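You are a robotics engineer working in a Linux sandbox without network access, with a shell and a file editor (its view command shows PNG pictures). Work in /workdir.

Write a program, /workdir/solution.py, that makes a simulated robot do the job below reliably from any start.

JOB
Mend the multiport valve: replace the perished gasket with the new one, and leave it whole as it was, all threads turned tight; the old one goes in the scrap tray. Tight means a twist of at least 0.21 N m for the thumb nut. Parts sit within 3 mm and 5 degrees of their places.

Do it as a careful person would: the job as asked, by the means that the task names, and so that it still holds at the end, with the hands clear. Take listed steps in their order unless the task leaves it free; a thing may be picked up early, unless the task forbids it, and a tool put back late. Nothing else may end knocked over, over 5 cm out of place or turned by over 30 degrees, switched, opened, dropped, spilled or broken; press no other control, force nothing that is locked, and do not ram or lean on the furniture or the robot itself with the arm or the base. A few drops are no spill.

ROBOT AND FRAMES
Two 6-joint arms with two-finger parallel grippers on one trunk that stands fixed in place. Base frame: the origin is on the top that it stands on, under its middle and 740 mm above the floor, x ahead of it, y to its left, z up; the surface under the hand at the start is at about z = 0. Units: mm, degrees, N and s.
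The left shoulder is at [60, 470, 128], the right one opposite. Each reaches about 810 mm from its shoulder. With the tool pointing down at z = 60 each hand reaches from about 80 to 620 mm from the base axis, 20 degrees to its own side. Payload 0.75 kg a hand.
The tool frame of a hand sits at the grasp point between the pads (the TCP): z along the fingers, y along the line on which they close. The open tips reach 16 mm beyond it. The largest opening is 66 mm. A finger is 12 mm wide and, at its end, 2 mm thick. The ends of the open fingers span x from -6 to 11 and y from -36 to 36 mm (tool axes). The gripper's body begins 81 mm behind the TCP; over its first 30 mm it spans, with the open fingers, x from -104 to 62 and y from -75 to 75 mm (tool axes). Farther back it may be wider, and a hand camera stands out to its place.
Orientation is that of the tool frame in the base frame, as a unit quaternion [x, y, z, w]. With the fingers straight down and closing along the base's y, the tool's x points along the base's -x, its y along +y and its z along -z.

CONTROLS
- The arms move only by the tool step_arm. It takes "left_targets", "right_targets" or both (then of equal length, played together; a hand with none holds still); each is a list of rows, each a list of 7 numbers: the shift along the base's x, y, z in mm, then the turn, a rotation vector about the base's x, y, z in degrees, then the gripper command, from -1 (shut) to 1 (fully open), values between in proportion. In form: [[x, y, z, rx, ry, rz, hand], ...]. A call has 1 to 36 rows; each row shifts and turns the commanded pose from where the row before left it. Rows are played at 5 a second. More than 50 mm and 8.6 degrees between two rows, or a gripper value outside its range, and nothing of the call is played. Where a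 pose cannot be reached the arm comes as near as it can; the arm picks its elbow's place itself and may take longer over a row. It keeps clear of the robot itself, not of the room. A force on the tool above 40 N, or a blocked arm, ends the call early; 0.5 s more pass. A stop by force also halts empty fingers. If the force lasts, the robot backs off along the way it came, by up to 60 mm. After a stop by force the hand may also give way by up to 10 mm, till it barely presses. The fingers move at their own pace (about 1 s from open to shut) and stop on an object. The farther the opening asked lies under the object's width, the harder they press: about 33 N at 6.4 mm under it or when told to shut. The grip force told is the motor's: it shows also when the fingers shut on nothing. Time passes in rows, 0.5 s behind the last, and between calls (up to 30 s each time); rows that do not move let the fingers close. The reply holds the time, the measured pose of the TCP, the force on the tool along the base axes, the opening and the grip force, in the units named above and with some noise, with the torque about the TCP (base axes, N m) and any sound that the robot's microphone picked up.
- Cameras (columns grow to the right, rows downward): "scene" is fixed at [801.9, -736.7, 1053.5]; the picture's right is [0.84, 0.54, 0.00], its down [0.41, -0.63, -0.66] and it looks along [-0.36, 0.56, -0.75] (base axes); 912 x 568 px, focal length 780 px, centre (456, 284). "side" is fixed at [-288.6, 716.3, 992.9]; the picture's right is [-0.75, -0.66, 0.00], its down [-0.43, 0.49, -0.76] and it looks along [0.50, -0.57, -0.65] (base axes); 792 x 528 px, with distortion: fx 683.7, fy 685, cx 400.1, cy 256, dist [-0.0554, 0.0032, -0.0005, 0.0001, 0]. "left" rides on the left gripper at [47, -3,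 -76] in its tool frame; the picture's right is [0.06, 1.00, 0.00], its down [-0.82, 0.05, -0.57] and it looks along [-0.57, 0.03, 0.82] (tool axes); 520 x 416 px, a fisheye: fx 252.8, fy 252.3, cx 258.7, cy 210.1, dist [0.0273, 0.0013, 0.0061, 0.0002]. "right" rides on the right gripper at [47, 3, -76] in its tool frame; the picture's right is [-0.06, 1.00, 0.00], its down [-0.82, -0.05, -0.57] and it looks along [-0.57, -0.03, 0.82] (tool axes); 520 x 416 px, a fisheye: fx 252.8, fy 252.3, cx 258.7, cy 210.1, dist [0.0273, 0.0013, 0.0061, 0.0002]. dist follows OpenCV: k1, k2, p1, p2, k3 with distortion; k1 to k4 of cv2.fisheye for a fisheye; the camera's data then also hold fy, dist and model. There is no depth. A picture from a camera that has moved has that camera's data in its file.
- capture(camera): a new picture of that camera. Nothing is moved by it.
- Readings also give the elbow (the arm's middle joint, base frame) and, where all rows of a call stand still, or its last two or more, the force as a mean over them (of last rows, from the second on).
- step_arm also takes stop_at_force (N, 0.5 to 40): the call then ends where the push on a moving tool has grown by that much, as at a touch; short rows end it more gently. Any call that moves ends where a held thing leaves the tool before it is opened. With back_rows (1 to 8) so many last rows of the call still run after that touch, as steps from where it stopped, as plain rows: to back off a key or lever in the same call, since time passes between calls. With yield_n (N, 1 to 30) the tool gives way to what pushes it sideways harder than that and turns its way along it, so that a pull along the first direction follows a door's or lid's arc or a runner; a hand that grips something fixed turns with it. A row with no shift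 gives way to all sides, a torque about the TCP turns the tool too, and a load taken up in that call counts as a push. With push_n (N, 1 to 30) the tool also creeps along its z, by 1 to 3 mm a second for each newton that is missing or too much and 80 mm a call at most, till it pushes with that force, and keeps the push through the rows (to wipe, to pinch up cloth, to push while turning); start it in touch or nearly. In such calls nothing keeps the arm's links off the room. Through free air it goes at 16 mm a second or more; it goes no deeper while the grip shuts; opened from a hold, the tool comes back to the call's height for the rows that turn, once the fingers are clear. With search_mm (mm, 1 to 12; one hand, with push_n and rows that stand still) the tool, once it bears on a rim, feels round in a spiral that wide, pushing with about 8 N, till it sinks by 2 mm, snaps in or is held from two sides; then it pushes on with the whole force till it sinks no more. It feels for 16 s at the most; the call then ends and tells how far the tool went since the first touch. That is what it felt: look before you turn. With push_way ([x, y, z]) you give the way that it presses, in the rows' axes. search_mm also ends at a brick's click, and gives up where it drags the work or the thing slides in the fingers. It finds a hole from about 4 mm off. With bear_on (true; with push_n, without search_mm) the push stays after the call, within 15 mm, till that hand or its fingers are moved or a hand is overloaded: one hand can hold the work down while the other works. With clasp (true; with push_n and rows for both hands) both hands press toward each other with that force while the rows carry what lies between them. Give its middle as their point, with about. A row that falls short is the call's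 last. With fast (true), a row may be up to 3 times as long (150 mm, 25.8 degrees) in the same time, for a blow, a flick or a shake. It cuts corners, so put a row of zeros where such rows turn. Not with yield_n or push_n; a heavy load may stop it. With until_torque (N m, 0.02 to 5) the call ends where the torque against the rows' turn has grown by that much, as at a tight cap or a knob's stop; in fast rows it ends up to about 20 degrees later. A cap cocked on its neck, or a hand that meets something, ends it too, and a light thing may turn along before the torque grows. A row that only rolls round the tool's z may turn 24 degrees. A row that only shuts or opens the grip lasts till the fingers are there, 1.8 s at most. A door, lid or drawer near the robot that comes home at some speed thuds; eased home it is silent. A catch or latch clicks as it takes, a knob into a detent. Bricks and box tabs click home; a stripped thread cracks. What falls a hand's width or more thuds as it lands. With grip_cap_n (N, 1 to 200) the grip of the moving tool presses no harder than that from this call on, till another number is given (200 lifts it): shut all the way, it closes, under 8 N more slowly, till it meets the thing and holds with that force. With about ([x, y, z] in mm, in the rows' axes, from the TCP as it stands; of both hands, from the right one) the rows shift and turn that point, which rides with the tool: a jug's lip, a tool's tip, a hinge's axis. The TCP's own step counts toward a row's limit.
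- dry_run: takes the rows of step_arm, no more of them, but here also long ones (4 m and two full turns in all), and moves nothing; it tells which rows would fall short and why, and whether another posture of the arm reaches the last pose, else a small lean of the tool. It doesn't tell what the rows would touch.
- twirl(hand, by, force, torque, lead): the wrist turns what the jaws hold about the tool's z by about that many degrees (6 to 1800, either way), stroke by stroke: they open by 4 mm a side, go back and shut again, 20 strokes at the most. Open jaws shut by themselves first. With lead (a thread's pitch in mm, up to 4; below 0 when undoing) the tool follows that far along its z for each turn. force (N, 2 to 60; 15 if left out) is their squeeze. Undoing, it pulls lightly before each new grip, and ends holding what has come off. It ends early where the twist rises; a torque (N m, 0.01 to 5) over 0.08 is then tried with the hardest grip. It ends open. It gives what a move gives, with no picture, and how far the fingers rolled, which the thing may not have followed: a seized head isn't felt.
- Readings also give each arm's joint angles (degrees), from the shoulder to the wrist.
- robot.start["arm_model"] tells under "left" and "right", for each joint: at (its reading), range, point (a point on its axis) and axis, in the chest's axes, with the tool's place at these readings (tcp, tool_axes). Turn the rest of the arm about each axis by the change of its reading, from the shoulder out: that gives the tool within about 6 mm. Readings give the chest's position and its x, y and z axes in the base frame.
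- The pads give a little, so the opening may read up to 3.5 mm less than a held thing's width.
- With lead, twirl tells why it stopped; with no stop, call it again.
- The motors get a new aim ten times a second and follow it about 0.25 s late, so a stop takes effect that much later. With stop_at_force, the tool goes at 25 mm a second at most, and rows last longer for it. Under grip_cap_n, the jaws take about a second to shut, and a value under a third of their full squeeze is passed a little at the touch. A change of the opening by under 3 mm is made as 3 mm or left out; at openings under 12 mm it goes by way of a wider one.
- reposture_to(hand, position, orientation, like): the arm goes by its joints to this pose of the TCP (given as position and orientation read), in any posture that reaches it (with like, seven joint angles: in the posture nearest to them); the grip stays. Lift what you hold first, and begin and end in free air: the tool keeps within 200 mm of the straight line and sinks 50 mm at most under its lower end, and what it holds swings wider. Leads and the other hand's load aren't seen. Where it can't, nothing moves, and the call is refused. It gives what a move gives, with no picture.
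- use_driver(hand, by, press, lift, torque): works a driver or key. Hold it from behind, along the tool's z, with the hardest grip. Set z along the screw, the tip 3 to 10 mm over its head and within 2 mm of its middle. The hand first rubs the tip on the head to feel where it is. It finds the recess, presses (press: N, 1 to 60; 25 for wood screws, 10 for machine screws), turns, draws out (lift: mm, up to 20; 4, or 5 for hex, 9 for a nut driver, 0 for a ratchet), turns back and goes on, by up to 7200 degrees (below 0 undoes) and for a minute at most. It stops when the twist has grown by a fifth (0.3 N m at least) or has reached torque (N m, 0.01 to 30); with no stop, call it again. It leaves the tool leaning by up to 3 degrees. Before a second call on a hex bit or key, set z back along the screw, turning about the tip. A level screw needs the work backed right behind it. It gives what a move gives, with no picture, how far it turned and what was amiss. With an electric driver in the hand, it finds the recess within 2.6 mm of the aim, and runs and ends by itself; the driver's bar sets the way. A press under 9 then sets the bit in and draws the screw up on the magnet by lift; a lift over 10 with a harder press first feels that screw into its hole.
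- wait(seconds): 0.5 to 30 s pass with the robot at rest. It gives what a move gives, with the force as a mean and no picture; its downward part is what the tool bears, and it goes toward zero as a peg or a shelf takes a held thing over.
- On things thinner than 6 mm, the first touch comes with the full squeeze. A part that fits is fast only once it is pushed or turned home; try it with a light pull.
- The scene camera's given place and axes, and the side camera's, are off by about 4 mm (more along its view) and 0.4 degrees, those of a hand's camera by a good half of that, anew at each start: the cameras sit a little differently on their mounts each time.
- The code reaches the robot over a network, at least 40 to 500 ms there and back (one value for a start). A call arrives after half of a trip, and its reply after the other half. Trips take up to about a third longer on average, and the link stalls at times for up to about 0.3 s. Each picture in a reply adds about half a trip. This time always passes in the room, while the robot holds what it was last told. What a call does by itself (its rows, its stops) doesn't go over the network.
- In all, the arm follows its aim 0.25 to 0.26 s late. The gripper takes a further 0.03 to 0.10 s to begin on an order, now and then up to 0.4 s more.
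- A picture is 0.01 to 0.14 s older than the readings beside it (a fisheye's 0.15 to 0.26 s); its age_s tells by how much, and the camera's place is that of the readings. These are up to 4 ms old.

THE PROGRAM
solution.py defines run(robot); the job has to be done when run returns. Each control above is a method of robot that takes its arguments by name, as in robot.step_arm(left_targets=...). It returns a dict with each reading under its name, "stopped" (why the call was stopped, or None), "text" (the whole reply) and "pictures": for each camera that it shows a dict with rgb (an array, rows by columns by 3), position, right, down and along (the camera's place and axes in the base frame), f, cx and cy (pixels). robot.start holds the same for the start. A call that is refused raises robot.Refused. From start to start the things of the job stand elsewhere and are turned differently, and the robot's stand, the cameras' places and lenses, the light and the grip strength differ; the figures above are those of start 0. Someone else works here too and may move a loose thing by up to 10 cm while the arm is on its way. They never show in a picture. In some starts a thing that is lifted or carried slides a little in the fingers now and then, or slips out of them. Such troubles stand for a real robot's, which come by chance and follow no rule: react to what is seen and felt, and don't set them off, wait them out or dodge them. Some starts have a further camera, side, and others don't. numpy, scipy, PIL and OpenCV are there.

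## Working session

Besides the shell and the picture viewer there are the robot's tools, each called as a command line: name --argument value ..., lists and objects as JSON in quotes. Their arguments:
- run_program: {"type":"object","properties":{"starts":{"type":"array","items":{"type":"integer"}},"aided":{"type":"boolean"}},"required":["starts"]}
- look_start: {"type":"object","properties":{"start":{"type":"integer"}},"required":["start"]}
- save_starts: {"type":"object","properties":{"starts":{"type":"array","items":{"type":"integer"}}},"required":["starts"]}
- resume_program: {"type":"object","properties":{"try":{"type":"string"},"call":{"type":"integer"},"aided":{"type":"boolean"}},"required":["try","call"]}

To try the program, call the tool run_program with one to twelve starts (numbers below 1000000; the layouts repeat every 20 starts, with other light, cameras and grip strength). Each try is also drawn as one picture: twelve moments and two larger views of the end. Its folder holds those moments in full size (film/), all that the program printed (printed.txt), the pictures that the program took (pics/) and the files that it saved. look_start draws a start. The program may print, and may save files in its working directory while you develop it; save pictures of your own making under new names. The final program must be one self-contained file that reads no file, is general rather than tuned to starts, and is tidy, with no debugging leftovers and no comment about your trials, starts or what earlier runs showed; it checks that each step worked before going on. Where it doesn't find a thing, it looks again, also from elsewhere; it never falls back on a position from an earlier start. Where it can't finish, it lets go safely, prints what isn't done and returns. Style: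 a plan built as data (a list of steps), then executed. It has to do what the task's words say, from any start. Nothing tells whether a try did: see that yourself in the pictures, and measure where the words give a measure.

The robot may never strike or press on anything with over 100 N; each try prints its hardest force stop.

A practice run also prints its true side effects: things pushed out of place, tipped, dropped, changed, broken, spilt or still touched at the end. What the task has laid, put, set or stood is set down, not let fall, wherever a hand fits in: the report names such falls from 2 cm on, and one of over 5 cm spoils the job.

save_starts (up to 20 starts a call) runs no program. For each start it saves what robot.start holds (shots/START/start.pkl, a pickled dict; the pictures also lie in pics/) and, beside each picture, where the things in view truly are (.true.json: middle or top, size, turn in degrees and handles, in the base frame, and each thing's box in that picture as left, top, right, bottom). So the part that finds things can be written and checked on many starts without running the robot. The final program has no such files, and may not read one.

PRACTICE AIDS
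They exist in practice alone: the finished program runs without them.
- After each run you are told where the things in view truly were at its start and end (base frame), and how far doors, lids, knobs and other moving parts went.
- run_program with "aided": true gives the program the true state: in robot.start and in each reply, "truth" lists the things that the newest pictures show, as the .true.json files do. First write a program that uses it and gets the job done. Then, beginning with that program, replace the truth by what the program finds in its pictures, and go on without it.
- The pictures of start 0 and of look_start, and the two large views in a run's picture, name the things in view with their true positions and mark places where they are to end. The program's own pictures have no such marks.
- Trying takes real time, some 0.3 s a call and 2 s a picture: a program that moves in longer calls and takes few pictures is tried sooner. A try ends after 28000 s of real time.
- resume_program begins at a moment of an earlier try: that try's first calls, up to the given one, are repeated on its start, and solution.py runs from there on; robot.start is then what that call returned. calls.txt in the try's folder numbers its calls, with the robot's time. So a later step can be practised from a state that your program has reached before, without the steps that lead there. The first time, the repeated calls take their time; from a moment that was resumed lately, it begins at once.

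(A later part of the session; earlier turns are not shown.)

```bash
cd /workdir/dev; cat geom.py solid.py fit.py hand.py
```

```text
import cv2
import numpy as np
from scipy.spatial.transform import Rotation


# ---------------------------------------------------------------- poses

def pose(p=(0, 0, 0), R=None):
    """A 4 x 4 pose from a place and a rotation matrix."""
    T = np.eye(4)
    T[:3, 3] = p
    if R is not None:
        T[:3, :3] = R
    return T


def turn(axis, degrees):
    return Rotation.from_rotvec(np.radians(degrees) * np.eye(3)["xyz".index(axis)]).as_matrix()


def flat(x, y, z=0.0, yaw=0.0):
    """An upright pose."""
    return pose((x, y, z), turn("z", yaw))


def inv(T):
    return pose(-T[:3, :3].T @ T[:3, 3], T[:3, :3].T)


def apply(T, points):
    return np.asarray(points, float) @ T[:3, :3].T + T[:3, 3]


def nudge(d):
    """The pose of a six-vector: a shift in mm and a rotation vector in degrees."""
    return pose(d[:3], cv2.Rodrigues(np.radians(np.asarray(d[3:6], float)))[0])


def twist(T):
    """The six-vector of a pose."""
    return np.r_[T[:3, 3], Rotation.from_matrix(T[:3, :3]).as_rotvec(degrees=True)]


def yaw_of(T):
    return float(np.degrees(np.arctan2(T[1, 0], T[0, 0])))


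def tilt_of(T):
    return float(np.degrees(np.arccos(np.clip(T[2, 2], -1, 1))))


def wrap(angle, period=360.0):
    return (angle + period / 2) % period - period / 2


def polar(radius, degrees, z=0.0):
    return np.array([radius * np.cos(np.radians(degrees)), radius * np.sin(np.radians(degrees)), z])


def norm(v):
    return float(np.linalg.norm(v))


# ---------------------------------------------------------------- pictures

class View:
    """A picture and its camera; T is the camera's pose in the base frame."""

    def __init__(self, picture):
        self.rgb = picture["rgb"].astype(np.float32)
        self.height, self.width = self.rgb.shape[:2]
        axes = np.array([picture["right"], picture["down"], picture["along"]], float).T
        self.T = pose(picture["position"], Rotation.from_matrix(axes).as_matrix())
        self.focal = np.array([picture["f"], picture.get("fy", picture["f"])], float)
        self.centre = np.array([picture["cx"], picture["cy"]], float) - 0.5
        self.fisheye = picture.get("model") == "fisheye"
        self.dist = np.array(picture.get("dist", np.zeros(5)), float)
        self.clear = np.ones((self.height, self.width), np.uint8)

    def _bend(self, r):
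        """The lens's factor at an angle (fisheye) or a tangent (other lenses)."""
        k, r2 = self.dist, r * r
        if self.fisheye:
            return 1 + r2 * (k[0] + r2 * (k[1] + r2 * (k[2] + r2 * k[3])))
        return 1 + r2 * (k[0] + r2 * (k[1] + r2 * k[4]))

    def pixels(self, q):
        """Pixels of points given in the camera's frame."""
        side = np.hypot(q[:, 0], q[:, 1]) + 1e-9
        r = np.arctan2(side, q[:, 2]) if self.fisheye else np.minimum(side / np.maximum(q[:, 2], 1e-6), 1.5)
        return self.centre + self.focal * q[:, :2] * (r * self._bend(r) / side)[:, None]

    def rays(self, uv):
        """Unit rays through pixels, in the camera's frame."""
        xy = (np.asarray(uv, float) - self.centre) / self.focal
        seen = np.hypot(xy[:, 0], xy[:, 1]) + 1e-9
        r = seen
        for _ in range(6):
            r = seen / self._bend(r)
        angle = r if self.fisheye else np.arctan(r)
        return np.c_[xy * (np.sin(angle) / seen)[:, None], np.cos(angle)]

    def project(self, points):
        return self.pixels(apply(inv(self.T), np.atleast_2d(points)))

    def at_height(self, uv, z):
        """Where the rays through these pixels meet the level z."""
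        d = self.rays(np.atleast_2d(uv)) @ self.T[:3, :3].T
        return self.T[:3, 3] + d * ((z - self.T[2, 3]) / np.minimum(d[:, 2], -1e-3))[:, None]

    def colours(self, uv, image=None):
        uv = np.asarray(uv, np.float32)
        grid = uv.reshape(len(uv), -1, 2)
        image = self.rgb if image is None else image
        out = cv2.remap(image, grid, None, cv2.INTER_LINEAR, borderMode=cv2.BORDER_REPLICATE)
        return out.reshape(uv.shape[:-1] + image.shape[2:])

    def shows(self, uv):
        """Which pixels lie in the picture and are not hidden by the hand."""
        u, v = np.round(uv[..., 0]).astype(int), np.round(uv[..., 1]).astype(int)
        inside = (u >= 2) & (u < self.width - 2) & (v >= 2) & (v < self.height - 2)
        return inside & (self.clear[np.clip(v, 0, self.height - 1), np.clip(u, 0, self.width - 1)] > 0)
from geom import *


# ---------------------------------------------------------------- solid models

PAINT = {"table": (140, 143, 145), "plate": (180, 180, 180), "beige": (178, 162, 128),
         "black": (54, 56, 58), "blue": (52, 98, 185), "red": (192, 46, 42), "brass": (185, 135, 35),
         "steel": (190, 190, 190), "card": (165, 118, 76), "white": (205, 202, 190),
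         "worn": (110, 100, 90), "dark": (25, 25, 25)}
PAINTS = list(PAINT)
COLOURS = np.array(list(PAINT.values()), float)


def tube(paint, radius, z0, z1, at=(0, 0), bore=0.0, frame=np.eye(4), edges=True):
    """A cylinder, solid or bored, along the z of its frame."""
    return (True, frame @ pose((at[0], at[1], (z0 + z1) / 2)), (radius, bore, (z1 - z0) / 2), paint, edges)


def block(paint, xs, ys, zs, frame=np.eye(4), edges=True):
    lo, hi = np.array([xs, ys, zs], float).T
    return (False, frame @ pose((lo + hi) / 2), tuple((hi - lo) / 2), paint, edges)


def cast(solids, eye, rays):
    """Distance, paint and normal of what each ray meets first; the table lies at z = 0."""
    count = len(rays)
    far = np.where(rays[:, 2] < -1e-3, -eye[2] / np.minimum(rays[:, 2], -1e-3), 1e5)
    paint = np.zeros(count, int)
    normal = np.tile([0.0, 0.0, 1.0], (count, 1))
    for round_, T, size, colour, _ in solids:
        to = T[:3, 3] - eye
        reach2 = size[0] ** 2 + size[2] ** 2 + (0 if round_ else size[1] ** 2)
        along = rays @ to
        near = np.flatnonzero(to @ to - along ** 2 <= reach2)
        if not len(near):
            continue
        o, d = -to @ T[:3, :3], rays[near] @ T[:3, :3]
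        d = np.where(np.abs(d) < 1e-9, 1e-9, d)
        t, n = _hit_tube(o, d, *size) if round_ else _hit_block(o, d, np.array(size))
        first = (t > 0) & (t < far[near])
        near = near[first]
        far[near], paint[near], normal[near] = t[first], PAINTS.index(colour), n[first] @ T[:3, :3].T
    return far, paint, normal


def _hit_block(o, d, half):
    enter, leave = (-np.sign(d) * half - o) / d, (np.sign(d) * half - o) / d
    t = enter.max(1)
    return np.where(t <= leave.min(1), t, np.inf), -np.sign(d) * (enter == t[:, None])


def _hit_tube(o, d, radius, bore, half):
    t = (-np.sign(d[:, 2]) * half - o[2]) / d[:, 2]
    r = np.hypot(*(o[:2] + t[:, None] * d[:, :2]).T)
    t = np.where((r <= radius) & (r >= bore), t, np.inf)
    n = -np.sign(d) * [0, 0, 1]
    a, b = (d[:, :2] ** 2).sum(1), d[:, :2] @ o[:2]
    for wall, side in ((radius, -1), (bore, 1)):
        if wall > 0:
            disc = b * b - a * (o[:2] @ o[:2] - wall ** 2)
            tw = (-b + side * np.sqrt(np.maximum(disc, 0))) / a
            p = o + tw[:, None] * d
            hit = (disc > 0) & (np.abs(p[:, 2]) <= half) & (tw > 0) & (tw < t)
            t = np.where(hit, tw, t)
            n[hit] = -side * p[hit] * [1, 1, 0] / wall
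    return t, n


def outline(solids, eye, step):
    """Points and tangents, about step mm apart, on the solids' edges as seen from eye."""
    points, tangents = [], []
    for round_, T, size, _, edges in solids:
        if not edges:
            continue
        p, t = [], []

        def line(a, b):
            n = max(1, int(norm(b - a) / step + 0.37))
            p.append(a + (b - a) * ((np.arange(n) + 0.5) / n)[:, None])
            t.append(np.tile((b - a) / norm(b - a), (n, 1)))

        if round_:
            radius, bore, half = size
            o = (eye - T[:3, 3]) @ T[:3, :3]
            for r in (radius, bore) if bore else (radius,):
                a = np.linspace(0, 2 * np.pi, max(8, int(2 * np.pi * r / step + 0.37)), endpoint=False)
                for z in (half, -half):
                    p.append(np.c_[r * np.cos(a), r * np.sin(a), np.full(len(a), z)])
                    t.append(np.c_[-np.sin(a), np.cos(a), np.zeros(len(a))])
            spread = np.degrees(np.arccos(min(1.0, radius / (norm(o[:2]) + 1e-9))))
            for side in (-spread, spread):
                a = np.degrees(np.arctan2(o[1], o[0])) + side
                line(polar(radius, a, -half), polar(radius, a, half))
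        else:
            for axis in range(3):
                for signs in ((1, 1), (1, -1), (-1, 1), (-1, -1)):
                    line(np.insert(signs, axis, -1) * np.array(size), np.insert(signs, axis, 1) * np.array(size))
        points.append(apply(T, np.vstack(p)))
        tangents.append(np.vstack(t) @ T[:3, :3].T)
    return np.vstack(points), np.vstack(tangents)


def shade(paint, normal):
    """The colour to expect of a surface: upright faces are darker than those that face up."""
    return COLOURS[paint] * (0.68 + 0.32 * normal[:, 2:3])


def placed(solids, T):
    return [(round_, T @ local, *rest) for round_, local, *rest in solids]
from solid import *


# ---------------------------------------------------------------- fitting models to pictures

OPPONENT = np.array([[1, 1, 1], [1, 0, -1], [1, -2, 1]]) * np.array([[1 / 3], [0.9], [0.5]])


def tone(rgb):
    """Log brightness and two log colour ratios; their steps don't depend on light or colour cast."""
    return np.log(np.maximum(rgb, 0) + 14.0) @ OPPONENT.T


class Thing:
    """A model at a pose. doubt: how far off the pose may be along and about its own axes."""

    def __init__(self, solids, T, doubt=None, edges=True):
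        self.solids, self.T, self.edges = solids, T.copy(), edges
        self.doubt = None if doubt is None else np.array(doubt, float)
        self.support, self.seen, self.spread = 0.0, 0, None


class Edges:
    """The model edges that a view should show, with the colours expected on their two sides."""

    def __init__(self, view, things, spacing=4.0):
        eye, to_camera = view.T[:3, 3], inv(view.T)
        world = [s for thing in things for s in placed(thing.solids, thing.T)]
        points, tangents, owner = [], [], []; self.steps = []  # DEV
        for k, thing in enumerate(things):
            if thing.edges:
                distance = max(norm(thing.T[:3, 3] + thing.T[:3, :3] @ thing.solids[-1][1][:3, 3] - eye), 60.0)
                p, t = outline(placed(thing.solids, thing.T), eye, spacing * distance / view.focal[0])
                self.steps.append(spacing * distance / view.focal[0])  # DEV
                points.append(p), tangents.append(t), owner.append(np.full(len(p), k))
        points, tangents, owner = np.vstack(points), np.vstack(tangents), np.concatenate(owner)
        q = apply(to_camera, points)
        uv = view.pixels(q)
        way = view.pixels(apply(to_camera, points + 0.05 * tangents)) - uv
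        length = np.linalg.norm(way, axis=1)
        distance = np.linalg.norm(q, axis=1)
        normal = way[:, ::-1] * [1, -1] / (length[:, None] + 1e-12)
        keep = (q[:, 2] > 5) & (length * distance / view.focal[0] > 0.012)
        keep &= view.shows(uv + 3 * normal) & view.shows(uv - 3 * normal)
        keep[keep] = cast(world, eye, (points[keep] - eye) / distance[keep, None])[0] > distance[keep] - 0.25
        index = np.flatnonzero(keep)
        sides = np.vstack([uv[index] + s * normal[index] for s in (-2.0, -0.4, 0.4, 2.0)])
        _, paint, facing = cast(world, eye, view.rays(sides) @ view.T[:3, :3].T)
        far_a, a, b, far_b = np.split(tone(shade(paint, facing)), 4)
        size = np.linalg.norm(b - a, axis=1)
        clean = np.linalg.norm(far_a - a, axis=1) + np.linalg.norm(far_b - b, axis=1) < 0.45 * size
        good = (size > 0.12) & clean
        index = index[good]
        self.source = index
        self.points, self.uv, self.normal, self.owner = points[index], uv[index], normal[index], owner[index]
        self.sides = (far_a[good], far_b[good])
        self.step = (far_b - far_a)[good]
        paint = np.split(paint, 4)
        self.paints = np.c_[paint[1], paint[2]][good]

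    def response(self, before, after):
        """From 0 to 1: how like the expected step the one from before to after is."""
        size = np.linalg.norm(self.step, axis=1)[:, None]
        d = after - before
        along = np.einsum("nkc,nc->nk", d, self.step) / size
        across = np.sqrt(np.maximum((d * d).sum(2) - along ** 2, 0))
        return np.clip((along - 0.7 * across) / (0.5 * size + 0.04), 0, 1)

    def match(self, view, reach):
        """For each edge point, how far along its normal the picture's edge lies, and a weight."""
        offsets = np.arange(-reach - 3, reach + 3.01, 0.5)
        line = self.uv[:, None] + offsets[None, :, None] * self.normal[:, None]
        across = self.normal[:, None, ::-1] * [1, -1]
        rgb = sum(view.colours(line + k * across) for k in (-1.0, 0.0, 1.0)) / 3
        tones = tone(rgb)
        before, after = (tones[:, 1:-11] + tones[:, 2:-10]) / 2, (tones[:, 10:-2] + tones[:, 11:-1]) / 2
        like = self.response(before, after) * view.shows(line[:, 6:-6])
        change = rgb[:, 10:-2] - rgb[:, 2:-10]
        change /= np.linalg.norm(change, axis=2, keepdims=True) + 1e-6
        slopes = [((rgb[:, 7 + k:len(offsets) - 5 + k] - rgb[:, 5 + k:len(offsets) - 7 + k]) * change).sum(2)
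                  for k in (-1, 0, 1)]
        peak = (slopes[1] >= slopes[0]) & (slopes[1] > slopes[2]) & (slopes[1] > 1.5)
        middle = offsets[6:-6]
        score = like * peak * (1 - 0.5 * (middle / (reach + 0.5)) ** 2) * slopes[1].clip(0) ** 0.25
        rows, best = np.arange(len(score)), score.argmax(1)
        lo, mid, hi = (s[rows, best] for s in slopes)
        fine = 0.25 * (hi - lo) / np.maximum(2 * mid - lo - hi, 1e-6)
        weight = np.where(score[rows, best] > 0, like[rows, best] * np.clip(mid / 12, 0, 1), 0)
        return middle[best] + np.clip(fine, -0.5, 0.5), weight

    def best_shift(self, view, reach, which=None):
        """The shift in pixels, reach at most, that lays the edges best on the picture, and its score."""
        chosen = np.arange(len(self.uv)) if which is None else np.flatnonzero(self.owner == which)
        chosen = chosen[::max(1, len(chosen) // 250)]
        if not len(chosen):
            return np.zeros(2), 0.0
        tones = tone(cv2.GaussianBlur(view.rgb, (0, 0), 0.8)).astype(np.float32)
        steps = np.arange(-reach, reach + 0.1, 2.0)
        shifts = np.stack(np.meshgrid(steps, steps), -1).reshape(-1, 2)
        at, normal = self.uv[chosen, None] + shifts, self.normal[chosen, None]
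        whole, self.step = self.step, self.step[chosen]
        like = self.response(view.colours(at - 2.2 * normal, tones), view.colours(at + 2.2 * normal, tones))
        self.step = whole
        score = (like * view.shows(at)).mean(0)
        return shifts[score.argmax()], float(score.max())


def aim_camera(view, things, reach, which=None):
    """Turn a view's camera so that the model falls on what the picture shows."""
    edges = Edges(view, things, 6.0)
    shift, score = edges.best_shift(view, reach, which)
    if score > 0:
        middle = edges.uv.mean(0)
        expected, found = view.rays([middle, middle + shift])
        view.T = view.T @ nudge(np.r_[0, 0, 0, np.degrees(np.cross(found, expected))])
    return score


def fit(view, things, doubt=None, reaches=(6, 4, 2.5, 2), pivot=np.eye(4), spacing=4.0):
    """Move the camera (by doubt, about pivot in its frame) and the doubtful things onto the picture's edges."""
    loose = [k for k, thing in enumerate(things) if thing.doubt is not None]
    doubts = np.concatenate([np.full(6, 1e-6) if doubt is None else np.array(doubt, float)]
                            + [things[k].doubt for k in loose]).clip(1e-6)
    home = [view.T @ pivot] + [things[k].T.copy() for k in loose]
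    x, back = np.zeros(len(doubts)), inv(pivot)
    info = np.diag(doubts ** -2.0)
    for reach in reaches:
        edges = Edges(view, things, spacing)
        if len(edges.uv) < 8:
            return None
        offset, weight = edges.match(view, reach)
        goal = (edges.uv * edges.normal).sum(1) + offset
        mine = [edges.owner == k for k in loose]
        local = [apply(inv(things[k].T), edges.points[m]) for k, m in zip(loose, mine)]

        def misfit(x):
            points = edges.points.copy()
            for j, m in enumerate(mine):
                points[m] = apply(home[j + 1] @ nudge(x[6 * j + 6:6 * j + 12]), local[j])
            uv = view.pixels(apply(inv(home[0] @ nudge(x[:6]) @ back), points))
            return (uv * edges.normal).sum(1) - goal

        r = misfit(x)
        J = np.zeros((len(r), len(x)))
        for i in np.flatnonzero(doubts > 1e-5):
            J[:, i] = (misfit(x + 0.01 * np.eye(len(x))[i]) - r) / 0.01
        dx = np.zeros(len(x))
        for scale in np.geomspace(reach, max(0.25 * reach, 0.6), 6):
            w = weight / (1 + ((r + J @ dx) / scale) ** 2) ** 2 / max(scale, 1.0) ** 2
            info = J.T @ (J * w[:, None]) + np.diag(doubts ** -2.0)
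            dx = -np.linalg.solve(info, J.T @ (w * r) + x / doubts ** 2)
        x = x + dx
        view.T = home[0] @ nudge(x[:6]) @ back
        for j, k in enumerate(loose):
            things[k].T = home[j + 1] @ nudge(x[6 * j + 6:6 * j + 12])
    edges.miss, edges.weight = r + J @ dx, weight
    agree = (np.abs(edges.miss) < 1.0) & (weight > 0.15)
    covariance = np.linalg.inv(info)
    spread = np.sqrt(np.diag(covariance))
    view.spread, view.covariance = spread[:6], covariance[:6, :6]
    for k, thing in enumerate(things):
        thing.seen = int((agree & (edges.owner == k)).sum())
        thing.support = thing.seen / max(1, int((edges.owner == k).sum()))
        if k in loose:
            thing.spread = spread[6 * loose.index(k) + 6:][:6]
    return edges
from fit import *


# ---------------------------------------------------------------- the hand in its own camera

FINGER_EDGES = np.array([[[9.8, -0.18, 16.45], [0.12, 0.08, 15.79]],
                         [[-2.74, -0.42, 11.48], [-22.38, -5.89, -42.95]],
                         [[9.54, -4.4, 11.18], [17.03, -20.26, -25.8]]])
FINGER_SHAPE = np.array([[18.6, -23.6, -33.0], [9.2, -2.4, 16.6], [10.2, 0.1, 16.6], [-1.0, 0.2, 16.0],
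                         [-26.0, -6.7, -53.0], [-22.0, -6.0, -80.0]])


def mount_of(side):
    """The hand camera's nominal pose in the tool frame."""
    s = 1 if side == "right" else -1
    axes = np.array([[-0.0602 * s, -0.8168, -0.5738], [0.9982, -0.0493 * s, -0.0346 * s], [0.0, -0.5748, 0.8183]])
    return pose((47.0, 2.85 * s, -75.6), Rotation.from_matrix(axes).as_matrix())


def hide_fingers(view, mount, gap):
    """Mark the fingers, the hand and the dark rim of the lens as hiding the picture."""
    view.clear[:] = 0
    cv2.circle(view.clear, tuple(int(c) for c in view.centre), int(1.1 * view.focal[0]), 1, -1)
    view.clear[385:] = 0
    t = np.linspace(0, 1, 8)[:, None, None]
    shape = (FINGER_SHAPE[:-1] * (1 - t) + FINGER_SHAPE[1:] * t).transpose(1, 0, 2).reshape(-1, 3)
    for side, rim in ((1, -50), (-1, view.width + 50)):
        uv = view.pixels(apply(inv(mount), (shape - [0, gap / 2, 0]) * [1, side, 1]))
        corners = [[uv[-1, 0], 500], [rim, 500], [rim, uv[0, 1] - 6]]
        polygon = np.round(np.vstack([uv, corners])).astype(np.int32)
        cv2.fillPoly(view.clear, [polygon], 0)
        cv2.polylines(view.clear, [polygon], True, 0, 3)


def fit_mount(shots, mount):
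    """The hand camera's true pose in the tool frame, from the fingers' edges in (view, gap) pairs."""
    t = np.linspace(0.1, 0.9, 16)[:, None, None]
    line = (FINGER_EDGES[:, 0] * (1 - t) + FINGER_EDGES[:, 1] * t).reshape(-1, 3)
    way = np.tile(FINGER_EDGES[:, 1] - FINGER_EDGES[:, 0], (16, 1))
    outward = np.tile([1, 1, -1], 16)
    doubt, x = np.array([2.5, 2.5, 2.5, 0.1, 0.1, 0.15]), np.zeros(6)
    for reach in (20, 14, 8, 4, 2):
        rows = []
        for view, gap in shots:
            for side in (1, -1):
                points = (line - [0, gap / 2, 0]) * [1, side, 1]
                uv = view.pixels(apply(inv(mount @ nudge(x)), points))
                normal = (view.pixels(apply(inv(mount @ nudge(x)), points + 0.002 * way * [1, side, 1])) - uv)
                normal = normal[:, ::-1] * [1, -1] * (side * outward / np.linalg.norm(normal, axis=1))[:, None]
                offsets = np.arange(-reach - 3, reach + 3.01, 0.5)
                grey = view.colours(uv[:, None] + offsets[None, :, None] * normal[:, None]).mean(2)
                slope, inner, outer = grey[:, 2:] - grey[:, :-2], grey[:, :-12], grey[:, 12:]
                k, best = np.arange(len(uv)), (slope[:, 5:-5] / (inner + 15) ** 1.5).argmax(1)
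                lo, mid, hi = (slope[k, best + j] for j in (4, 5, 6))
                miss = -offsets[6:-6][best] - np.clip(0.25 * (hi - lo) / np.maximum(2 * mid - lo - hi, 1e-6), -0.5, 0.5)
                J = [((view.pixels(apply(inv(mount @ nudge(x + 0.01 * e)), points)) - uv) * normal).sum(1) / 0.01
                     for e in np.eye(6)]
                rows.append(np.c_[np.array(J).T, miss][(outer[k, best] > 1.6 * inner[k, best]) & (mid > 4)])
        rows, dx = np.vstack(rows), np.zeros(6)
        J, miss = rows[:, :6], rows[:, 6]
        for scale in np.geomspace(reach, max(0.15 * reach, 0.4), 8):
            w = 1 / (1 + ((miss + J @ dx) / scale) ** 2) ** 2 / max(scale, 0.7) ** 2
            dx = -np.linalg.solve(J.T @ (J * w[:, None]) + np.diag(doubt ** -2), J.T @ (w * miss) + x / doubt ** 2)
        x = x + dx
    return mount @ nudge(x), float((np.abs(miss + J @ dx) < 0.7).sum() / (96 * len(shots)))
```

```bash
cd /workdir/dev; cat arm.py model1.py harness.py xcommon.py x1.py build.py
```

```text
from hand import *


# ---------------------------------------------------------------- arms

JOINTS = [0, 1, 3, 4, 5, 6]
PLAY = np.array([0.16, 0.82, 0.48, 0.17, 0.27, 0.21])
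SAG = np.array([0.0, 0.1, -0.8, 0.0, 0.3, 0.0])
DOWN = np.diag([-1.0, 1.0, -1.0])
OPEN = 66.0


class Trouble(Exception):
    """A step did not go as planned."""


def between(A, B, share):
    """The pose so far along the straight way from A to B."""
    d = twist(pose(B[:3, 3] - A[:3, 3], B[:3, :3] @ A[:3, :3].T)) * share
    return pose(A[:3, 3] + d[:3], nudge(d)[:3, :3] @ A[:3, :3])


def gap_between(A, B):
    """The shift and turn, along the base's axes, that lead from A to B."""
    return twist(pose(B[:3, 3] - A[:3, 3], B[:3, :3] @ A[:3, :3].T))


def raised(T, height):
    return pose((0, 0, height)) @ T


class Arm:
    """One arm: its kinematics, the error of its readings as learnt from pictures, and its moves."""

    def __init__(self, robot, side):
        self.robot, self.side = robot, side
        model = robot.start["arm_model"][side]
        chest = pose(robot.start["chest position"])
        self.zero, self.limits = np.array(model["at"])[JOINTS], np.array(model["range"])[JOINTS]
        self.axes = np.array(model["axis"], float)[JOINTS]
        self.axes /= np.linalg.norm(self.axes, axis=1)[:, None]
        self.points = apply(chest, np.array(model["point"])[JOINTS])
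        self.tool = chest @ pose(model["tcp"], Rotation.from_matrix(np.array(model["tool_axes"]).T).as_matrix())
        self.error = np.zeros(12)
        self.covariance = np.diag(np.array([1.0, 1.0, 1.0, 3.0, 3.0, 3.0, 7.0, 7.0, 4.0, 0.7, 0.7, 0.7]) ** 2)
        self.mount = mount_of(side)
        self.lag, self.opening = np.zeros(6), OPEN
        self.read(robot.start)

    def read(self, reply):
        self.reply = reply
        self.q = np.array(reply[self.side + "_joint angles"], float)[JOINTS]
        T, J = self.chain(self.q)
        miss = np.array(reply[self.side + "_position"]) - T[:3, 3]
        self.q += np.clip(J[:3].T @ np.linalg.solve(J[:3] @ J[:3].T + 30 * np.eye(3), miss), -0.05, 0.05)
        self.gap = reply[self.side + "_finger_gap"]
        self.force = np.array(reply[self.side + "_force"])

    def chain(self, q):
        """The tool's pose at these joint angles, as the robot reads it, and its Jacobian per degree."""
        T, axes, points = np.eye(4), np.zeros((6, 3)), np.zeros((6, 3))
        for j, (axis, point) in enumerate(zip(self.axes, self.points)):
            axes[j], points[j] = T[:3, :3] @ axis, T[:3, :3] @ point + T[:3, 3]
            R = cv2.Rodrigues(axis * np.radians(q[j] - self.zero[j]))[0]
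            T = T @ pose(point - R @ point, R)
        T = T @ self.tool
        return T, np.vstack([np.radians(np.cross(axes, T[:3, 3] - points).T), axes.T])

    def stand(self, error):
        """The error of the arm's stand, as a pose."""
        return pose(self.points[0]) @ nudge(error[6:]) @ pose(-self.points[0])

    def true(self, q, error=None):
        error = self.error if error is None else error
        return self.stand(error) @ self.chain(q + error[:6])[0]

    @property
    def T(self):
        return self.true(self.q)

    def learn(self, T, covariance):
        """Take in that the tool is truly at T; the covariance is along the tool's axes."""
        here = self.T
        H = np.array([twist(inv(here) @ self.true(self.q, self.error + 0.01 * e)) for e in np.eye(12)]).T / 0.01
        self.covariance += np.diag(np.array([0, 0, 0, 0.04, 0.04, 0.04, 0.2, 0.2, 0.2, 0, 0, 0]) ** 2)
        noise = 2 * covariance + np.diag(np.array([0.15, 0.15, 0.15, 0.05, 0.05, 0.05]) ** 2)
        gain = self.covariance @ H.T @ np.linalg.inv(H @ self.covariance @ H.T + noise)
        self.error += gain @ twist(inv(here) @ T)
        self.covariance = (np.eye(12) - gain @ H) @ self.covariance

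    def solve(self, T, q=None):
        """The joint angles nearest to q that put the tool truly at T, or None."""
        goal = inv(self.stand(self.error)) @ T
        q = (self.q if q is None else q) + self.error[:6]
        for _ in range(40):
            now, J = self.chain(q)
            miss = gap_between(now, goal)
            if np.abs(miss).max() < 0.02:
                q = q - self.error[:6]
                inside = (q > self.limits[:, 0] + [2, 2, 4, 2, 2, 2]) & (q < self.limits[:, 1] - 2)
                return q if inside.all() else None
            step = np.linalg.solve(J.T @ J + 1e-3 * np.eye(6), J.T @ miss)
            q = q + step / max(1.0, np.abs(step).max() / 20)
            q[2] = max(q[2], self.error[2] + 1.0)
        return None

    def call(self, control, **arguments):
        reply = getattr(self.robot, control)(**arguments)
        self.read(reply)
        return reply

    def rows(self, steps, **options):
        rows = [[*(float(x) for x in step), self.opening / 33 - 1] for step in steps]
        return self.call("step_arm", **{self.side + "_targets": rows}, **options)

    def follow(self, path, rest=0, **options):
        """Lead the joints along a path, commanding each beyond its friction's play."""
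        q, lag, steps, marks = self.q, self.lag, [], []
        aim = self.chain(q + lag + SAG)[0]
        first = np.clip(lag + 12 * (path[0] - q), -PLAY, PLAY)
        if np.abs(first - lag).max() > 0.3:
            path = [q] + list(path)
        for k, goal in enumerate(path):
            lag = np.clip(lag + 12 * (goal - q), -PLAY, PLAY) if goal is not q else lag + 0.85 * (first - lag)
            q, before = goal, aim
            aim = self.chain(q + lag + SAG)[0]
            steps.append(gap_between(before, aim))
            marks.append(q + lag)
        steps += [np.zeros(6)] * rest
        marks += marks[-1:] * rest
        for k in range(0, len(steps), 36):
            before = self.q
            reply = self.rows(steps[k:k + 36], **options)
            moved = self.q - before
            self.lag = np.clip(marks[k:k + 36][-1] - self.q, -PLAY, PLAY)
            self.lag += 0.5 * (np.abs(moved) > 0.15) * (np.clip(lag, -PLAY, PLAY) - self.lag)
            if reply["stopped"]:
                self.lag = np.zeros(6)
                break
        return reply

    def path(self, goals, pace, q=None):
        """Joint angles, a row each, along straight lines through the goals; None where out of reach."""
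        q = self.q if q is None else q
        here, path = self.true(q), []
        for goal in goals:
            d = gap_between(here, goal)
            count = int(np.ceil(max(norm(d[:3]) / pace, norm(d[3:]) / min(6.5, max(1.0, pace / 3)), 1e-3)))
            for k in range(1, count + 1):
                q = self.solve(between(here, goal, k / count), q)
                if q is None:
                    return None
                path.append(q)
            here = goal
        return path

    def move(self, *goals, pace=30.0, rest=0, **options):
        path = self.path(goals, pace)
        if path is None:
            raise Trouble(f"the {self.side} hand cannot reach {np.round(goals[-1][:3, 3])}")
        return self.follow(path, rest, **options)

    def off(self, goal, tip=0.0):
        """How far the point tip mm ahead of the TCP is from where it would be at the goal, and the turn left."""
        ahead = pose((0, 0, tip))
        return gap_between(self.T @ ahead, goal @ ahead)

    def settle(self, goal, within=0.7, tip=0.0, upright=2.0, tries=6, pace=30.0):
        """Go to a pose and correct what friction leaves over."""
        for _ in range(tries):
            d = self.off(goal, tip)
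            if norm(d[:2]) < within and abs(d[2]) < upright and norm(d[3:]) < 0.5 + 0.4 * within:
                return True
            self.move(goal, pace=pace, rest=1)
        return False

    def grip(self, opening, cap=200.0):
        self.opening = opening
        return self.rows([np.zeros(6)], grip_cap_n=cap)

    def view(self):
        """A new picture of the hand's camera, placed where the camera is thought to be."""
        view = View(self.robot.capture(camera=self.side)["pictures"][self.side])
        view.T = self.T @ self.mount
        hide_fingers(view, self.mount, self.gap)
        return view
from fit import *
DIM=dict(plate=84.75, plate_z=4.2, body_r=59, fl_r=62.8, fl_z0=67, lug_r=10.7, lug_z0=65, port_z=34.1, port_r=21.5, ring_r=25.15, ring0=85.6, ring1=97.7, port1=98.7, port_bore=17, cov_r=57.2, cov_z=107.6, covfl_r=62.9, covfl_z=80.6, ear_r=10.7, lugw=9.0, boss_r=19.2, boss_z=123.7, knob_r=14.33, knob_z0=112.3, knob_z1=127., shank_r=5.9, foot_r=9.0, foot_z=84.3, hub_r=14.95, hub_z0=129.8, hub_z1=147.7, arm_w=7.67, arm_z0=136, arm_z1=146.5, arm_l=65.1)
LUGS=(0.,115.,-115.)
def build(D):
    d = type('D', (), D)
    body = [block('plate', (-d.plate, d.plate), (-d.plate, d.plate), (0, d.plate_z)), tube('beige', d.body_r, d.plate_z, d.fl_z0)]
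    for a in (0, 90, -90):
        f = flat(0, 0, d.port_z, a) @ pose(R=turn('y', 90))
        body += [tube('beige', d.port_r, 45, d.port1, bore=d.port_bore, frame=f), tube('black', d.ring_r, d.ring0, d.ring1, bore=d.port_r - 0.5, frame=f)]
    cover = []
    for a in LUGS:
        f = flat(0, 0, 0, a)
        body += [tube('beige', d.lug_r, d.lug_z0, 75, (84, 0), frame=f), block('beige', (50, 84), (-d.lugw, d.lugw), (d.lug_z0, 75), f)]
        cover += [tube('black', d.ear_r, 75, d.covfl_z, (84, 0), frame=f), block('black', (50, 84), (-d.lugw, d.lugw), (75, d.covfl_z), f)]
    body += [tube('beige', d.fl_r, d.fl_z0, 75)]
    cover += [tube('black', d.covfl_r, 75, d.covfl_z), tube('black', d.cov_r, d.covfl_z, d.cov_z), tube('black', d.boss_r, d.cov_z, d.boss_z)]
    nut = [tube('brass', d.foot_r, 81, d.foot_z), tube('brass', d.shank_r, d.foot_z, d.knob_z0), tube('blue', d.knob_r, d.knob_z0, d.knob_z1)]
    lever = [block('red', (-d.arm_l, 0), (-d.arm_w, d.arm_w), (d.arm_z0, d.arm_z1)), tube('red', d.hub_r, d.hub_z0, d.hub_z1)]
    return dict(body=body, cover=cover, nut=nut, lever=lever)
def assembled(M, V):
    return [Thing(M['body'], V), Thing(M['cover'], V), Thing(M['lever'], V)] + [Thing(M['nut'], V @ pose(polar(84, a))) for a in LUGS]


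# DEV harness
import pickle as _pickle, builtins as _builtins, traceback as _tb
np.set_printoptions(suppress=True, precision=1, linewidth=200)
_LOG, _TXT = [], []
def say(*a):
    _TXT.append(' '.join(f'{x:.2f}' if isinstance(x, float) else str(x) for x in a))
class Spy:
    def __init__(s, robot):
        s.__dict__.update(r=robot, start=robot.start, Refused=robot.Refused, n=0, truth=robot.start.get('truth'), time=robot.start.get('time_s', 0))
    def __getattr__(s, name):
        def f(**k):
            try:
                r = getattr(s.r, name)(**k)
            except s.r.Refused as e:
                say('REFUSED', name, e); raise
            s.n += 1
            if r.get('truth') is not None: s.truth = r['truth']
            s.time = r.get('time_s', s.time)
            _LOG.append((name, k, r))
            if name not in ('capture', 'dry_run'):
                extra = [l for l in r['text'].split('\n') if l.split(':')[0] not in _KEYS and 'allow' not in l and 'mean force' not in l and not l.startswith('truth')]
                if extra or r['stopped']: say(f'  #{s.n} t={s.time}', name, extra, 'STOPPED ' + str(r['stopped']) if r['stopped'] else '')
            return r
        return f
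_KEYS = {'time_s', 'chest position', 'chest axes'} | {h + '_' + k for h in ('left', 'right') for k in ('position', 'orientation', 'force', 'torque', 'finger_gap', 'finger_force', 'joint angles', 'elbow')}
def dump(robot, state=None):
    _pickle.dump((robot.start, _LOG), open('log.pkl', 'wb'))
    open('say.txt', 'w').write('\n'.join(_TXT) + '\n')
    if state is not None: _pickle.dump(state, open('state.pkl', 'wb'))
M = build(DIM)
def tru(robot, name):
    return [(t['centre'], t['yaw'], t['tilt']) for t in robot.truth if t['name'] == name]
def look(arm, things, wide=False):
    v = arm.view(); T0 = arm.T
    if wide: aim_camera(v, things, 36)
    e = fit(v, things, [8, 8, 8, 4, 4, 4] if wide else [2, 2, 2, .7, .7, .7], (12, 8, 5, 3, 2) if wide else (5, 3, 2), pivot=inv(arm.mount))
    T = v.T @ inv(arm.mount)
    say(f'#{arm.robot.n} look', arm.side, 'moved', twist(inv(T0) @ T), 'spread', v.spread.round(2).tolist(), 'support', [(t.seen, round(t.support, 2)) for t in things])
    arm.learn(T, v.covariance)
    return v
def tool_at(p, yaw=0.): return pose(p, turn('z', yaw) @ DOWN)
def state_of(arms): return {a.side: {k: v for k, v in a.__dict__.items() if k not in ('robot', 'reply')} for a in arms}
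def status(arm, what):
    r = arm.reply; s = arm.side
    say(f'#{arm.robot.n} t={r["time_s"]}', what, 'T', arm.T[:3, 3], 'tilt', Rotation.from_matrix(arm.T[:3, :3] @ DOWN).as_rotvec(degrees=True), 'q6', arm.q[5], 'F', r[s + '_force'], r[s + '_torque'], 'gap', arm.gap, r[s + '_finger_force'])
def run(robot):
    robot = Spy(robot); arms = [Arm(robot, s) for s in ('left', 'right')] if not RESUME else None
    if RESUME:
        arms = []
        for side, d in _pickle.load(open(f'/workdir/runs/{RESUME}/state.pkl', 'rb')).items():
            a = Arm.__new__(Arm); a.__dict__.update(d); a.robot = robot; arms.append(a)
            if 'left_position' in robot.start: a.read(robot.start)
    try:
        experiment(robot, *arms)
    except Exception:
        say(_tb.format_exc())
    finally:
        dump(robot, state_of(arms))
RESUME = None
def experiment(robot, L, R):
    c = tru(robot, 'valve cover')[0][0]; V = flat(c[0] - 18, c[1]); v0 = V[:3, 3]
    th = assembled(M, V)
    for a, s in ((L, 1), (R, -1)):
        a.mount, q = fit_mount([(View(robot.start['pictures'][a.side]), a.gap)], a.mount); say('mount', a.mount[:3, 3], q)
    R.move(tool_at([250, -330, 250]))
    for a, s in ((L, 1), (R, -1)):
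        for k, (p, yaw) in enumerate((([30, s * 70, 210], 0), ([60, s * 10, 190], -s * 50), ([0, s * 60, 175], s * 20))):
            a.move(tool_at(v0 + p, yaw), rest=2); look(a, th, k == 0)
        if a is L: a.move(tool_at([250, 330, 250]))
    a = R
    g = tool_at(v0 + [0, 0, 143])
    a.grip(46)
    say(a.settle(raised(g, 30)), a.off(raised(g, 30))); look(a, th); say(a.settle(raised(g, 30)), a.off(raised(g, 30)))
    a.move(g, pace=8); status(a, 'down'); say(a.settle(g)); status(a, 'settled'); look(a, th)
    a.grip(0); status(a, 'gripped'); look(a, th)
    for k in range(8):
        a.move(raised(g, 3 * k + 3), pace=2, rest=2); status(a, f'pull {3 * k + 3}'); a.view(); say(tru(robot, 'selector lever'), tru(robot, 'valve rotor'))
import sys,re
mods=sys.argv[1:]; out=[]
for k,m in enumerate(mods):
    s=open(f'/workdir/dev/{m}.py').read()
    s=re.sub(r'^from (geom|solid|fit|hand|arm|model\w*|parts|find|job) import \*\n','',s,flags=re.M)
    out.append(s.strip('\n'))
open('/workdir/solution.py','w').write('\n\n\n'.join(out)+'\n')
```

View /workdir/start0/pics/000_scene.png

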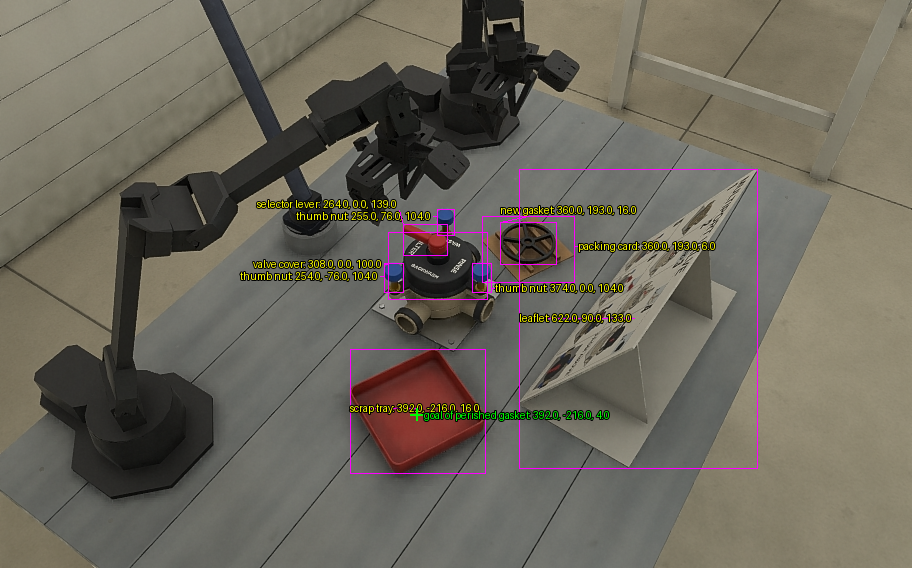

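```bash
cd /workdir; ls runs/005_start12 runs/005_start12/pics | head -60; cat runs/005_start12/say.txt | cut -c1-260; cat dev/data.py dev/draw.py dev/mont.py dev/calib.py; cat shots/12/pics/*scene.true.json | head -c 2500
```

```text
runs/005_start12:
calls.txt
film
film.png
log.pkl
pics
printed.txt
say.txt
solution.py
state.pkl

runs/005_start12/pics:
000_left.json
000_left.png
000_right.json
000_right.png
000_scene.json
000_scene.png
000_side.json
000_side.png
003_left.json
003_left.png
006_left.json
006_left.png
008_left.json
008_left.png
012_right.json
012_right.png
015_right.json
015_right.png
017_right.json
017_right.png
027_right.json
027_right.png
036_right.json
036_right.png
038_right.json
038_right.png
040_right.json
040_right.png
043_right.json
043_right.png
045_right.json
045_right.png
047_right.json
047_right.png
050_right.json
050_right.png
052_right.json
052_right.png
054_right.json
054_right.png
057_right.json
057_right.png
mount [ 43.8  -2.9 -72.5] 0.95
mount [ 46.8   4.8 -73.1] 0.93
#3 look left moved [ 4.   1.8 -6.1  2.3  3.6 -1.9] spread [0.22, 0.19, 0.18, 0.08, 0.07, 0.06] support [(177, 0.91), (140, 0.81), (76, 0.79), (26, 0.93), (33, 0.97), (58, 0.88)]
#5 look left moved [ 0.2 -0.1  0.7  0.1 -0.1 -0.1] spread [0.15, 0.14, 0.15, 0.07, 0.07, 0.06] support [(134, 0.88), (121, 0.82), (107, 0.76), (68, 0.87), (0, 0.0), (58, 0.82)]
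#7 look left moved [-0.2 -0.   0.2 -0.   0.1  0. ] spread [0.12, 0.11, 0.12, 0.06, 0.08, 0.06] support [(110, 0.96), (117, 0.85), (95, 0.86), (0, 0.0), (58, 0.88), (23, 0.64)]
#10 look right moved [-3.6 -4.8  1.1  1.9  0.   1. ] spread [0.23, 0.18, 0.17, 0.08, 0.09, 0.08] support [(120, 0.88), (127, 0.88), (81, 0.88), (0, 0.0), (36, 0.72), (27, 1.0)]
#12 look right moved [ 0.2  0.6  0.3 -0.1  0.1 -0. ] spread [0.14, 0.13, 0.14, 0.06, 0.07, 0.06] support [(133, 0.88), (126, 0.86), (112, 0.75), (71, 0.95), (66, 0.92), (0, 0.0)]
#14 look right moved [-0.5 -0.5  0.5  0.1 -0.   0. ] spread [0.12, 0.1, 0.12, 0.06, 0.08, 0.06] support [(107, 0.94), (122, 0.84), (96, 0.85), (0, 0.0), (30, 0.73), (65, 0.96)]
False [0.2 1.9 1.9 0.6 0.  0. ]
#22 look right moved [-0.7  0.2 -0.1 -0.1  0.1  0.1] spread [0.1, 0.08, 0.1, 0.05, 0.06, 0.04] support [(159, 0.85), (154, 0.84), (98, 0.76), (66, 0.87), (78, 0.89), (75, 0.82)]
True [ 0.4  0.2  0.8  0.  -0.1 -0. ]
#26 t=41.3 down T [189.2  -1.4 142. ] tilt [-0.3 -0.  -0.4] q6 74.30 F [1.1, 1.2, 3.0] [-0.15, 0.09, 0.01] gap 45.90 0.00
True
#28 t=43.9 settled T [190.2  -0.3 143.8] tilt [-0.1  0.  -0.1] q6 73.90 F [-0.8, -1.9, -3.6] [0.17, -0.1, 0.04] gap 45.90 0.00
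#29 look right moved [-0.1  0.1  0.1 -0.1  0.   0. ] spread [0.06, 0.04, 0.06, 0.03, 0.05, 0.03] support [(187, 0.93), (174, 0.75), (123, 0.79), (81, 0.95), (101, 0.85), (103, 0.85)]
#30 t=45.6 gripped T [190.5   0.2 145.1] tilt [ 0.1 -0.  -0.3] q6 74.10 F [-0.8, -2.7, 0.0] [0.09, -0.01, 0.02] gap 28.90 33.40
#31 look right moved [ 0.1 -0.1  0.2 -0.1  0.   0. ] spread [0.07, 0.05, 0.07, 0.04, 0.05, 0.03] support [(199, 0.97), (161, 0.73), (66, 0.67), (76, 0.9), (100, 0.85), (100, 0.84)]
#32 t=47.4 pull 3 T [190.1  -0.3 145.4] tilt [-0.1 -0.1  0.3] q6 73.60 F [-0.4, -3.9, 0.3] [0.22, 0.02, -0.04] gap 28.90 33.20
[([164.0, -1.0, 140.0], -89.0, 0)] []
#34 t=49.2 pull 6 T [190.    0.1 148.6] tilt [-0.  -0.1 -0. ] q6 73.90 F [-0.6, -3.4, -7.3] [0.25, 0.09, 0.06] gap 28.90 33.00
[([164.0, 0.0, 143.0], -90.0, 0)] []
  #36 t=51.1 step_arm ['heard: pop'] 
#36 t=51.1 pull 9 T [190.5  -0.1 152.1] tilt [ 0.2  0.1 -0.1] q6 73.80 F [1.2, 1.0, -4.3] [0.22, -0.07, -0.02] gap 28.90 32.50
[([164.0, 0.0, 147.0], -90.0, 0)] []
#38 t=53.0 pull 12 T [189.4  -0.6 155.2] tilt [-0.1 -0.2  0.1] q6 73.90 F [-1.9, -8.5, -3.7] [0.19, -0.01, 0.02] gap 28.90 33.20
[([164.0, -1.0, 150.0], -90.0, 0)] []
#40 t=55.0 pull 15 T [190.3   1.3 158.3] tilt [-0.   0.3  0. ] q6 73.70 F [-2.8, -11.2, -3.5] [0.13, -0.18, -0.01] gap 28.90 32.30
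[([164.0, 1.0, 153.0], -90.0, 0)] []
#42 t=56.9 pull 18 T [189.9  -0.4 159.9] tilt [-0.4  0.  -0. ] q6 73.90 F [3.2, 13.2, 1.2] [0.1, 0.02, 0.02] gap 28.90 33.00
[([164.0, 0.0, 154.0], -90.0, 1)] []
#44 t=59.0 pull 21 T [189.9   0.5 166.4] tilt [ 0.2 -0.1 -0. ] q6 73.90 F [-0.6, 1.5, -5.4] [0.17, -0.14, -0.02] gap 28.90 33.10
[([164.0, 0.0, 161.0], -90.0, 0)] []
#46 t=60.8 pull 24 T [190.2   0.2 169.4] tilt [ 0.2 -0.  -0.1] q6 73.90 F [-2.5, -8.6, -3.1] [0.19, -0.07, -0.01] gap 28.90 33.20
[([164.0, 0.0, 164.0], -90.0, 0)] []
import sys,pickle,time; sys.path.insert(0,'/workdir/dev')
from draw import *
def tool(r,h): return pose(r[h+'_position'],Rotation.from_quat(r[h+'_orientation']).as_matrix())
def caps(run):
    st,log=pickle.load(open(f'/workdir/runs/{run}/log.pkl','rb'))
    out=[]; last=st
    for i,(n,k,r) in enumerate(log):
        if 'left_position' in r: last=r
        if n=='capture': out.append(dict(i=i+1,cam=k['camera'],pic=r['pictures'][k['camera']],read=last,truth=r.get('truth')))
    return st,out
from fit import *
from mont import mont
def draw(view, edges, sc=2, crop=None):
    im = cv2.resize(view.rgb[:, :, ::-1].astype(np.uint8), None, fx=sc, fy=sc, interpolation=cv2.INTER_CUBIC)
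    if edges is not None:
        miss = getattr(edges, 'miss', np.zeros(len(edges.uv))); w = getattr(edges, 'weight', np.ones(len(edges.uv)))
        for uv, m, ww in zip(edges.uv, miss, w):
            c = (0, 255, 0) if abs(m) < 1 and ww > .15 else ((0, 255, 255) if ww > .15 else (255, 0, 255))
            p = np.round((uv + .5) * sc - .5).astype(int)
            cv2.circle(im, tuple(int(v) for v in p), 1, c, -1)
    if crop is not None:
        x0, y0, x1, y1 = [int(c * sc) for c in crop]; im = im[max(y0,0):y1, max(x0,0):x1]
    return im
import sys, cv2, numpy as np
def mont(ims, out, cols=3, sc=1.0, labels=None):
    ims=[cv2.resize(i,None,fx=sc,fy=sc,interpolation=cv2.INTER_CUBIC) if sc!=1 else i.copy() for i in ims]
    h=max(i.shape[0] for i in ims); w=max(i.shape[1] for i in ims)
    rows=(len(ims)+cols-1)//cols
    M=np.zeros((rows*h,cols*w,3),np.uint8)
    for k,i in enumerate(ims):
        if i.ndim==2: i=cv2.cvtColor(i,cv2.COLOR_GRAY2BGR)
        if labels: cv2.putText(i,str(labels[k]),(4,16),0,0.55,(0,255,255),1,cv2.LINE_AA)
        M[k//cols*h:k//cols*h+i.shape[0],k%cols*w:k%cols*w+i.shape[1]]=i
    cv2.imwrite(out,M)
if __name__=='__main__':
    cols=int(sys.argv[1]); sc=float(sys.argv[2]); fs=sys.argv[3:]
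    mont([cv2.imread(f) for f in fs],'/workdir/pics/v.png',cols,sc,[f.split('/')[-1] for f in fs])
from data import *
from hand import *
np.set_printoptions(suppress=True,precision=2,linewidth=150)
def calibrate(items, D, free, build, reaches=(8,5,3,2), sig=3.0):
    """items: dict(view, make(M)->things, doubt, poses) ; returns D"""
    D=dict(D); D0=dict(D)
    for reach in reaches:
        M=build(D); Ms=[build({**D,k:D[k]+0.003}) for k in free]
        H=np.zeros((len(free),)*2); g=np.zeros(len(free)); allr=[]
        for it in items:
            v=it['view']; th=it['make'](M)
            if 'poses' in it:
                for t,T in zip(th,it['poses']): t.T=T.copy()
            if fit(v,th,it['doubt'],(max(reach,3),max(reach*.6,2))) is None: continue
            it['poses']=[t.T for t in th]; it['things']=th
            e=Edges(v,th,4.0); off,w=e.match(v,reach); r=-off; eye=v.T[:3,3]
            f=lambda T,P:((v.pixels(apply(inv(T),P))-e.uv)*e.normal).sum(1)
            J=[f(v.T@nudge(.01*x),e.points)/.01 for x in np.eye(6)]; pri=list(np.array(it['doubt'],float)**-2)
            for k,t in enumerate(th):
                if t.doubt is not None:
                    for x,dd in zip(np.eye(6),t.doubt):
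                        P=e.points.copy(); m=e.owner==k; P[m]=apply(t.T@nudge(.01*x)@inv(t.T),P[m]); J.append(f(v.T,P)/.01); pri.append(max(dd,1e-4)**-2)
            n0=len(J); base=[outline(placed(t.solids,t.T),eye,s)[0] for t,s in zip([t for t in th if t.edges],e.steps)]
            for M2 in Ms:
                th2=it['make'](M2); Ps=[]
                for t,t2,s,b in zip([t for t in th if t.edges],[t for t in th2 if t.edges],e.steps,base):
                    same=all(np.array_equal(a[1],c[1]) and a[2]==c[2] for a,c in zip(t.solids,t2.solids))
                    p=b if same else outline(placed(t2.solids,t.T),eye,s)[0]; Ps.append(p if len(p)==len(b) else b)
                J.append(f(v.T,np.vstack(Ps)[e.source])/.003)
            J=np.array(J).T; s=max(reach*.5,.6); w=w/(1+(r/s)**2)**2
            A=J.T@(J*w[:,None]); b=J.T@(w*r); A[:n0,:n0]+=np.diag(pri); K=A[n0:,:n0]@np.linalg.inv(A[:n0,:n0])
            H+=A[n0:,n0:]-K@A[:n0,n0:]; g+=b[n0:]-K@b[:n0]; allr.append(r[w>.05])
        H+=np.eye(len(free))/sig**2*5; d=-np.linalg.solve(H,g)
        for k,x in zip(free,d): D[k]+=float(np.clip(x,-3,3))
        allr=np.concatenate(allr); print(reach,'median',np.median(np.abs(allr)).round(3),'n',len(allr),flush=True)
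    sd=np.sqrt(np.diag(np.linalg.inv(H)))
    print(', '.join(f'{k}={D[k]:.2f}'+(f'(+-{s:.1f})' if s>.15 else '') for k,s in zip(free,sd)))
    return D
{"time_s": 0.0, "things": [{"name": "new gasket", "centre": [218.0, 253.0, 16.0], "size": [103.0, 103.0, 8.0], "yaw": -75.0, "tilt": 0, "foot_top_z": [12.0, 20.0], "box": [221, 378, 290, 433]}, {"name": "valve cover", "centre": [208.0, 0.0, 100.0], "size": [173.0, 154.0, 50.0], "yaw": -90.0, "tilt": 0, "foot_top_z": [75.0, 125.0], "box": [353, 274, 447, 351]}, {"name": "thumb nut", "centre": [274.0, 0.0, 104.0], "size": [29.0, 28.0, 46.0], "yaw": -90.0, "tilt": 0, "foot_top_z": [81.0, 127.0], "box": [350, 257, 368, 287]}, {"name": "thumb nut", "centre": [155.0, 76.0, 104.0], "size": [29.0, 28.0, 46.0], "yaw": -90.0, "tilt": 0, "foot_top_z": [81.0, 127.0], "box": [357, 316, 376, 347]}, {"name": "thumb nut", "centre": [154.0, -76.0, 104.0], "size": [29.0, 28.0, 46.0], "yaw": -90.0, "tilt": 0, "foot_top_z": [81.0, 127.0], "box": [431, 273, 449, 302]}, {"name": "selector lever", "centre": [164.0, 0.0, 139.0], "size": [30.0, 81.0, 20.0], "yaw": -90.0, "tilt": 0, "foot_top_z": [129.0, 149.0], "box": [380, 273, 420, 308]}, {"name": "valve scrap", "top": [198.0, -307.0, 4.0], "size": [154.0, 154.0], "yaw": -113.0}, {"name": "packing card", "centre": [218.0, 253.0, 6.0], "size": [124.0, 124.0, 12.0], "yaw": -85.0, "tilt": 0, "foot_top_z": [0.0, 12.0], "box": [201, 368, 313, 458]}, {"name": "scrap tray", "centre": [198.0, -307.0, 16.0], "size": [160.0, 160.0, 32.0], "yaw": -113.0, "tilt": 0, "foot_top_z": [0.0, 32.0], "box": [463, 218, 570, 296]}, {"name": "leaflet", "centre": [538.0, 10.0, 133.0], "size": [420.0, 193.0, 265.0], "yaw": -77.0, "tilt": 0, "foot_top_z": [0.0, 265.0], "box": [133, 73, 382, 331]}]}
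```

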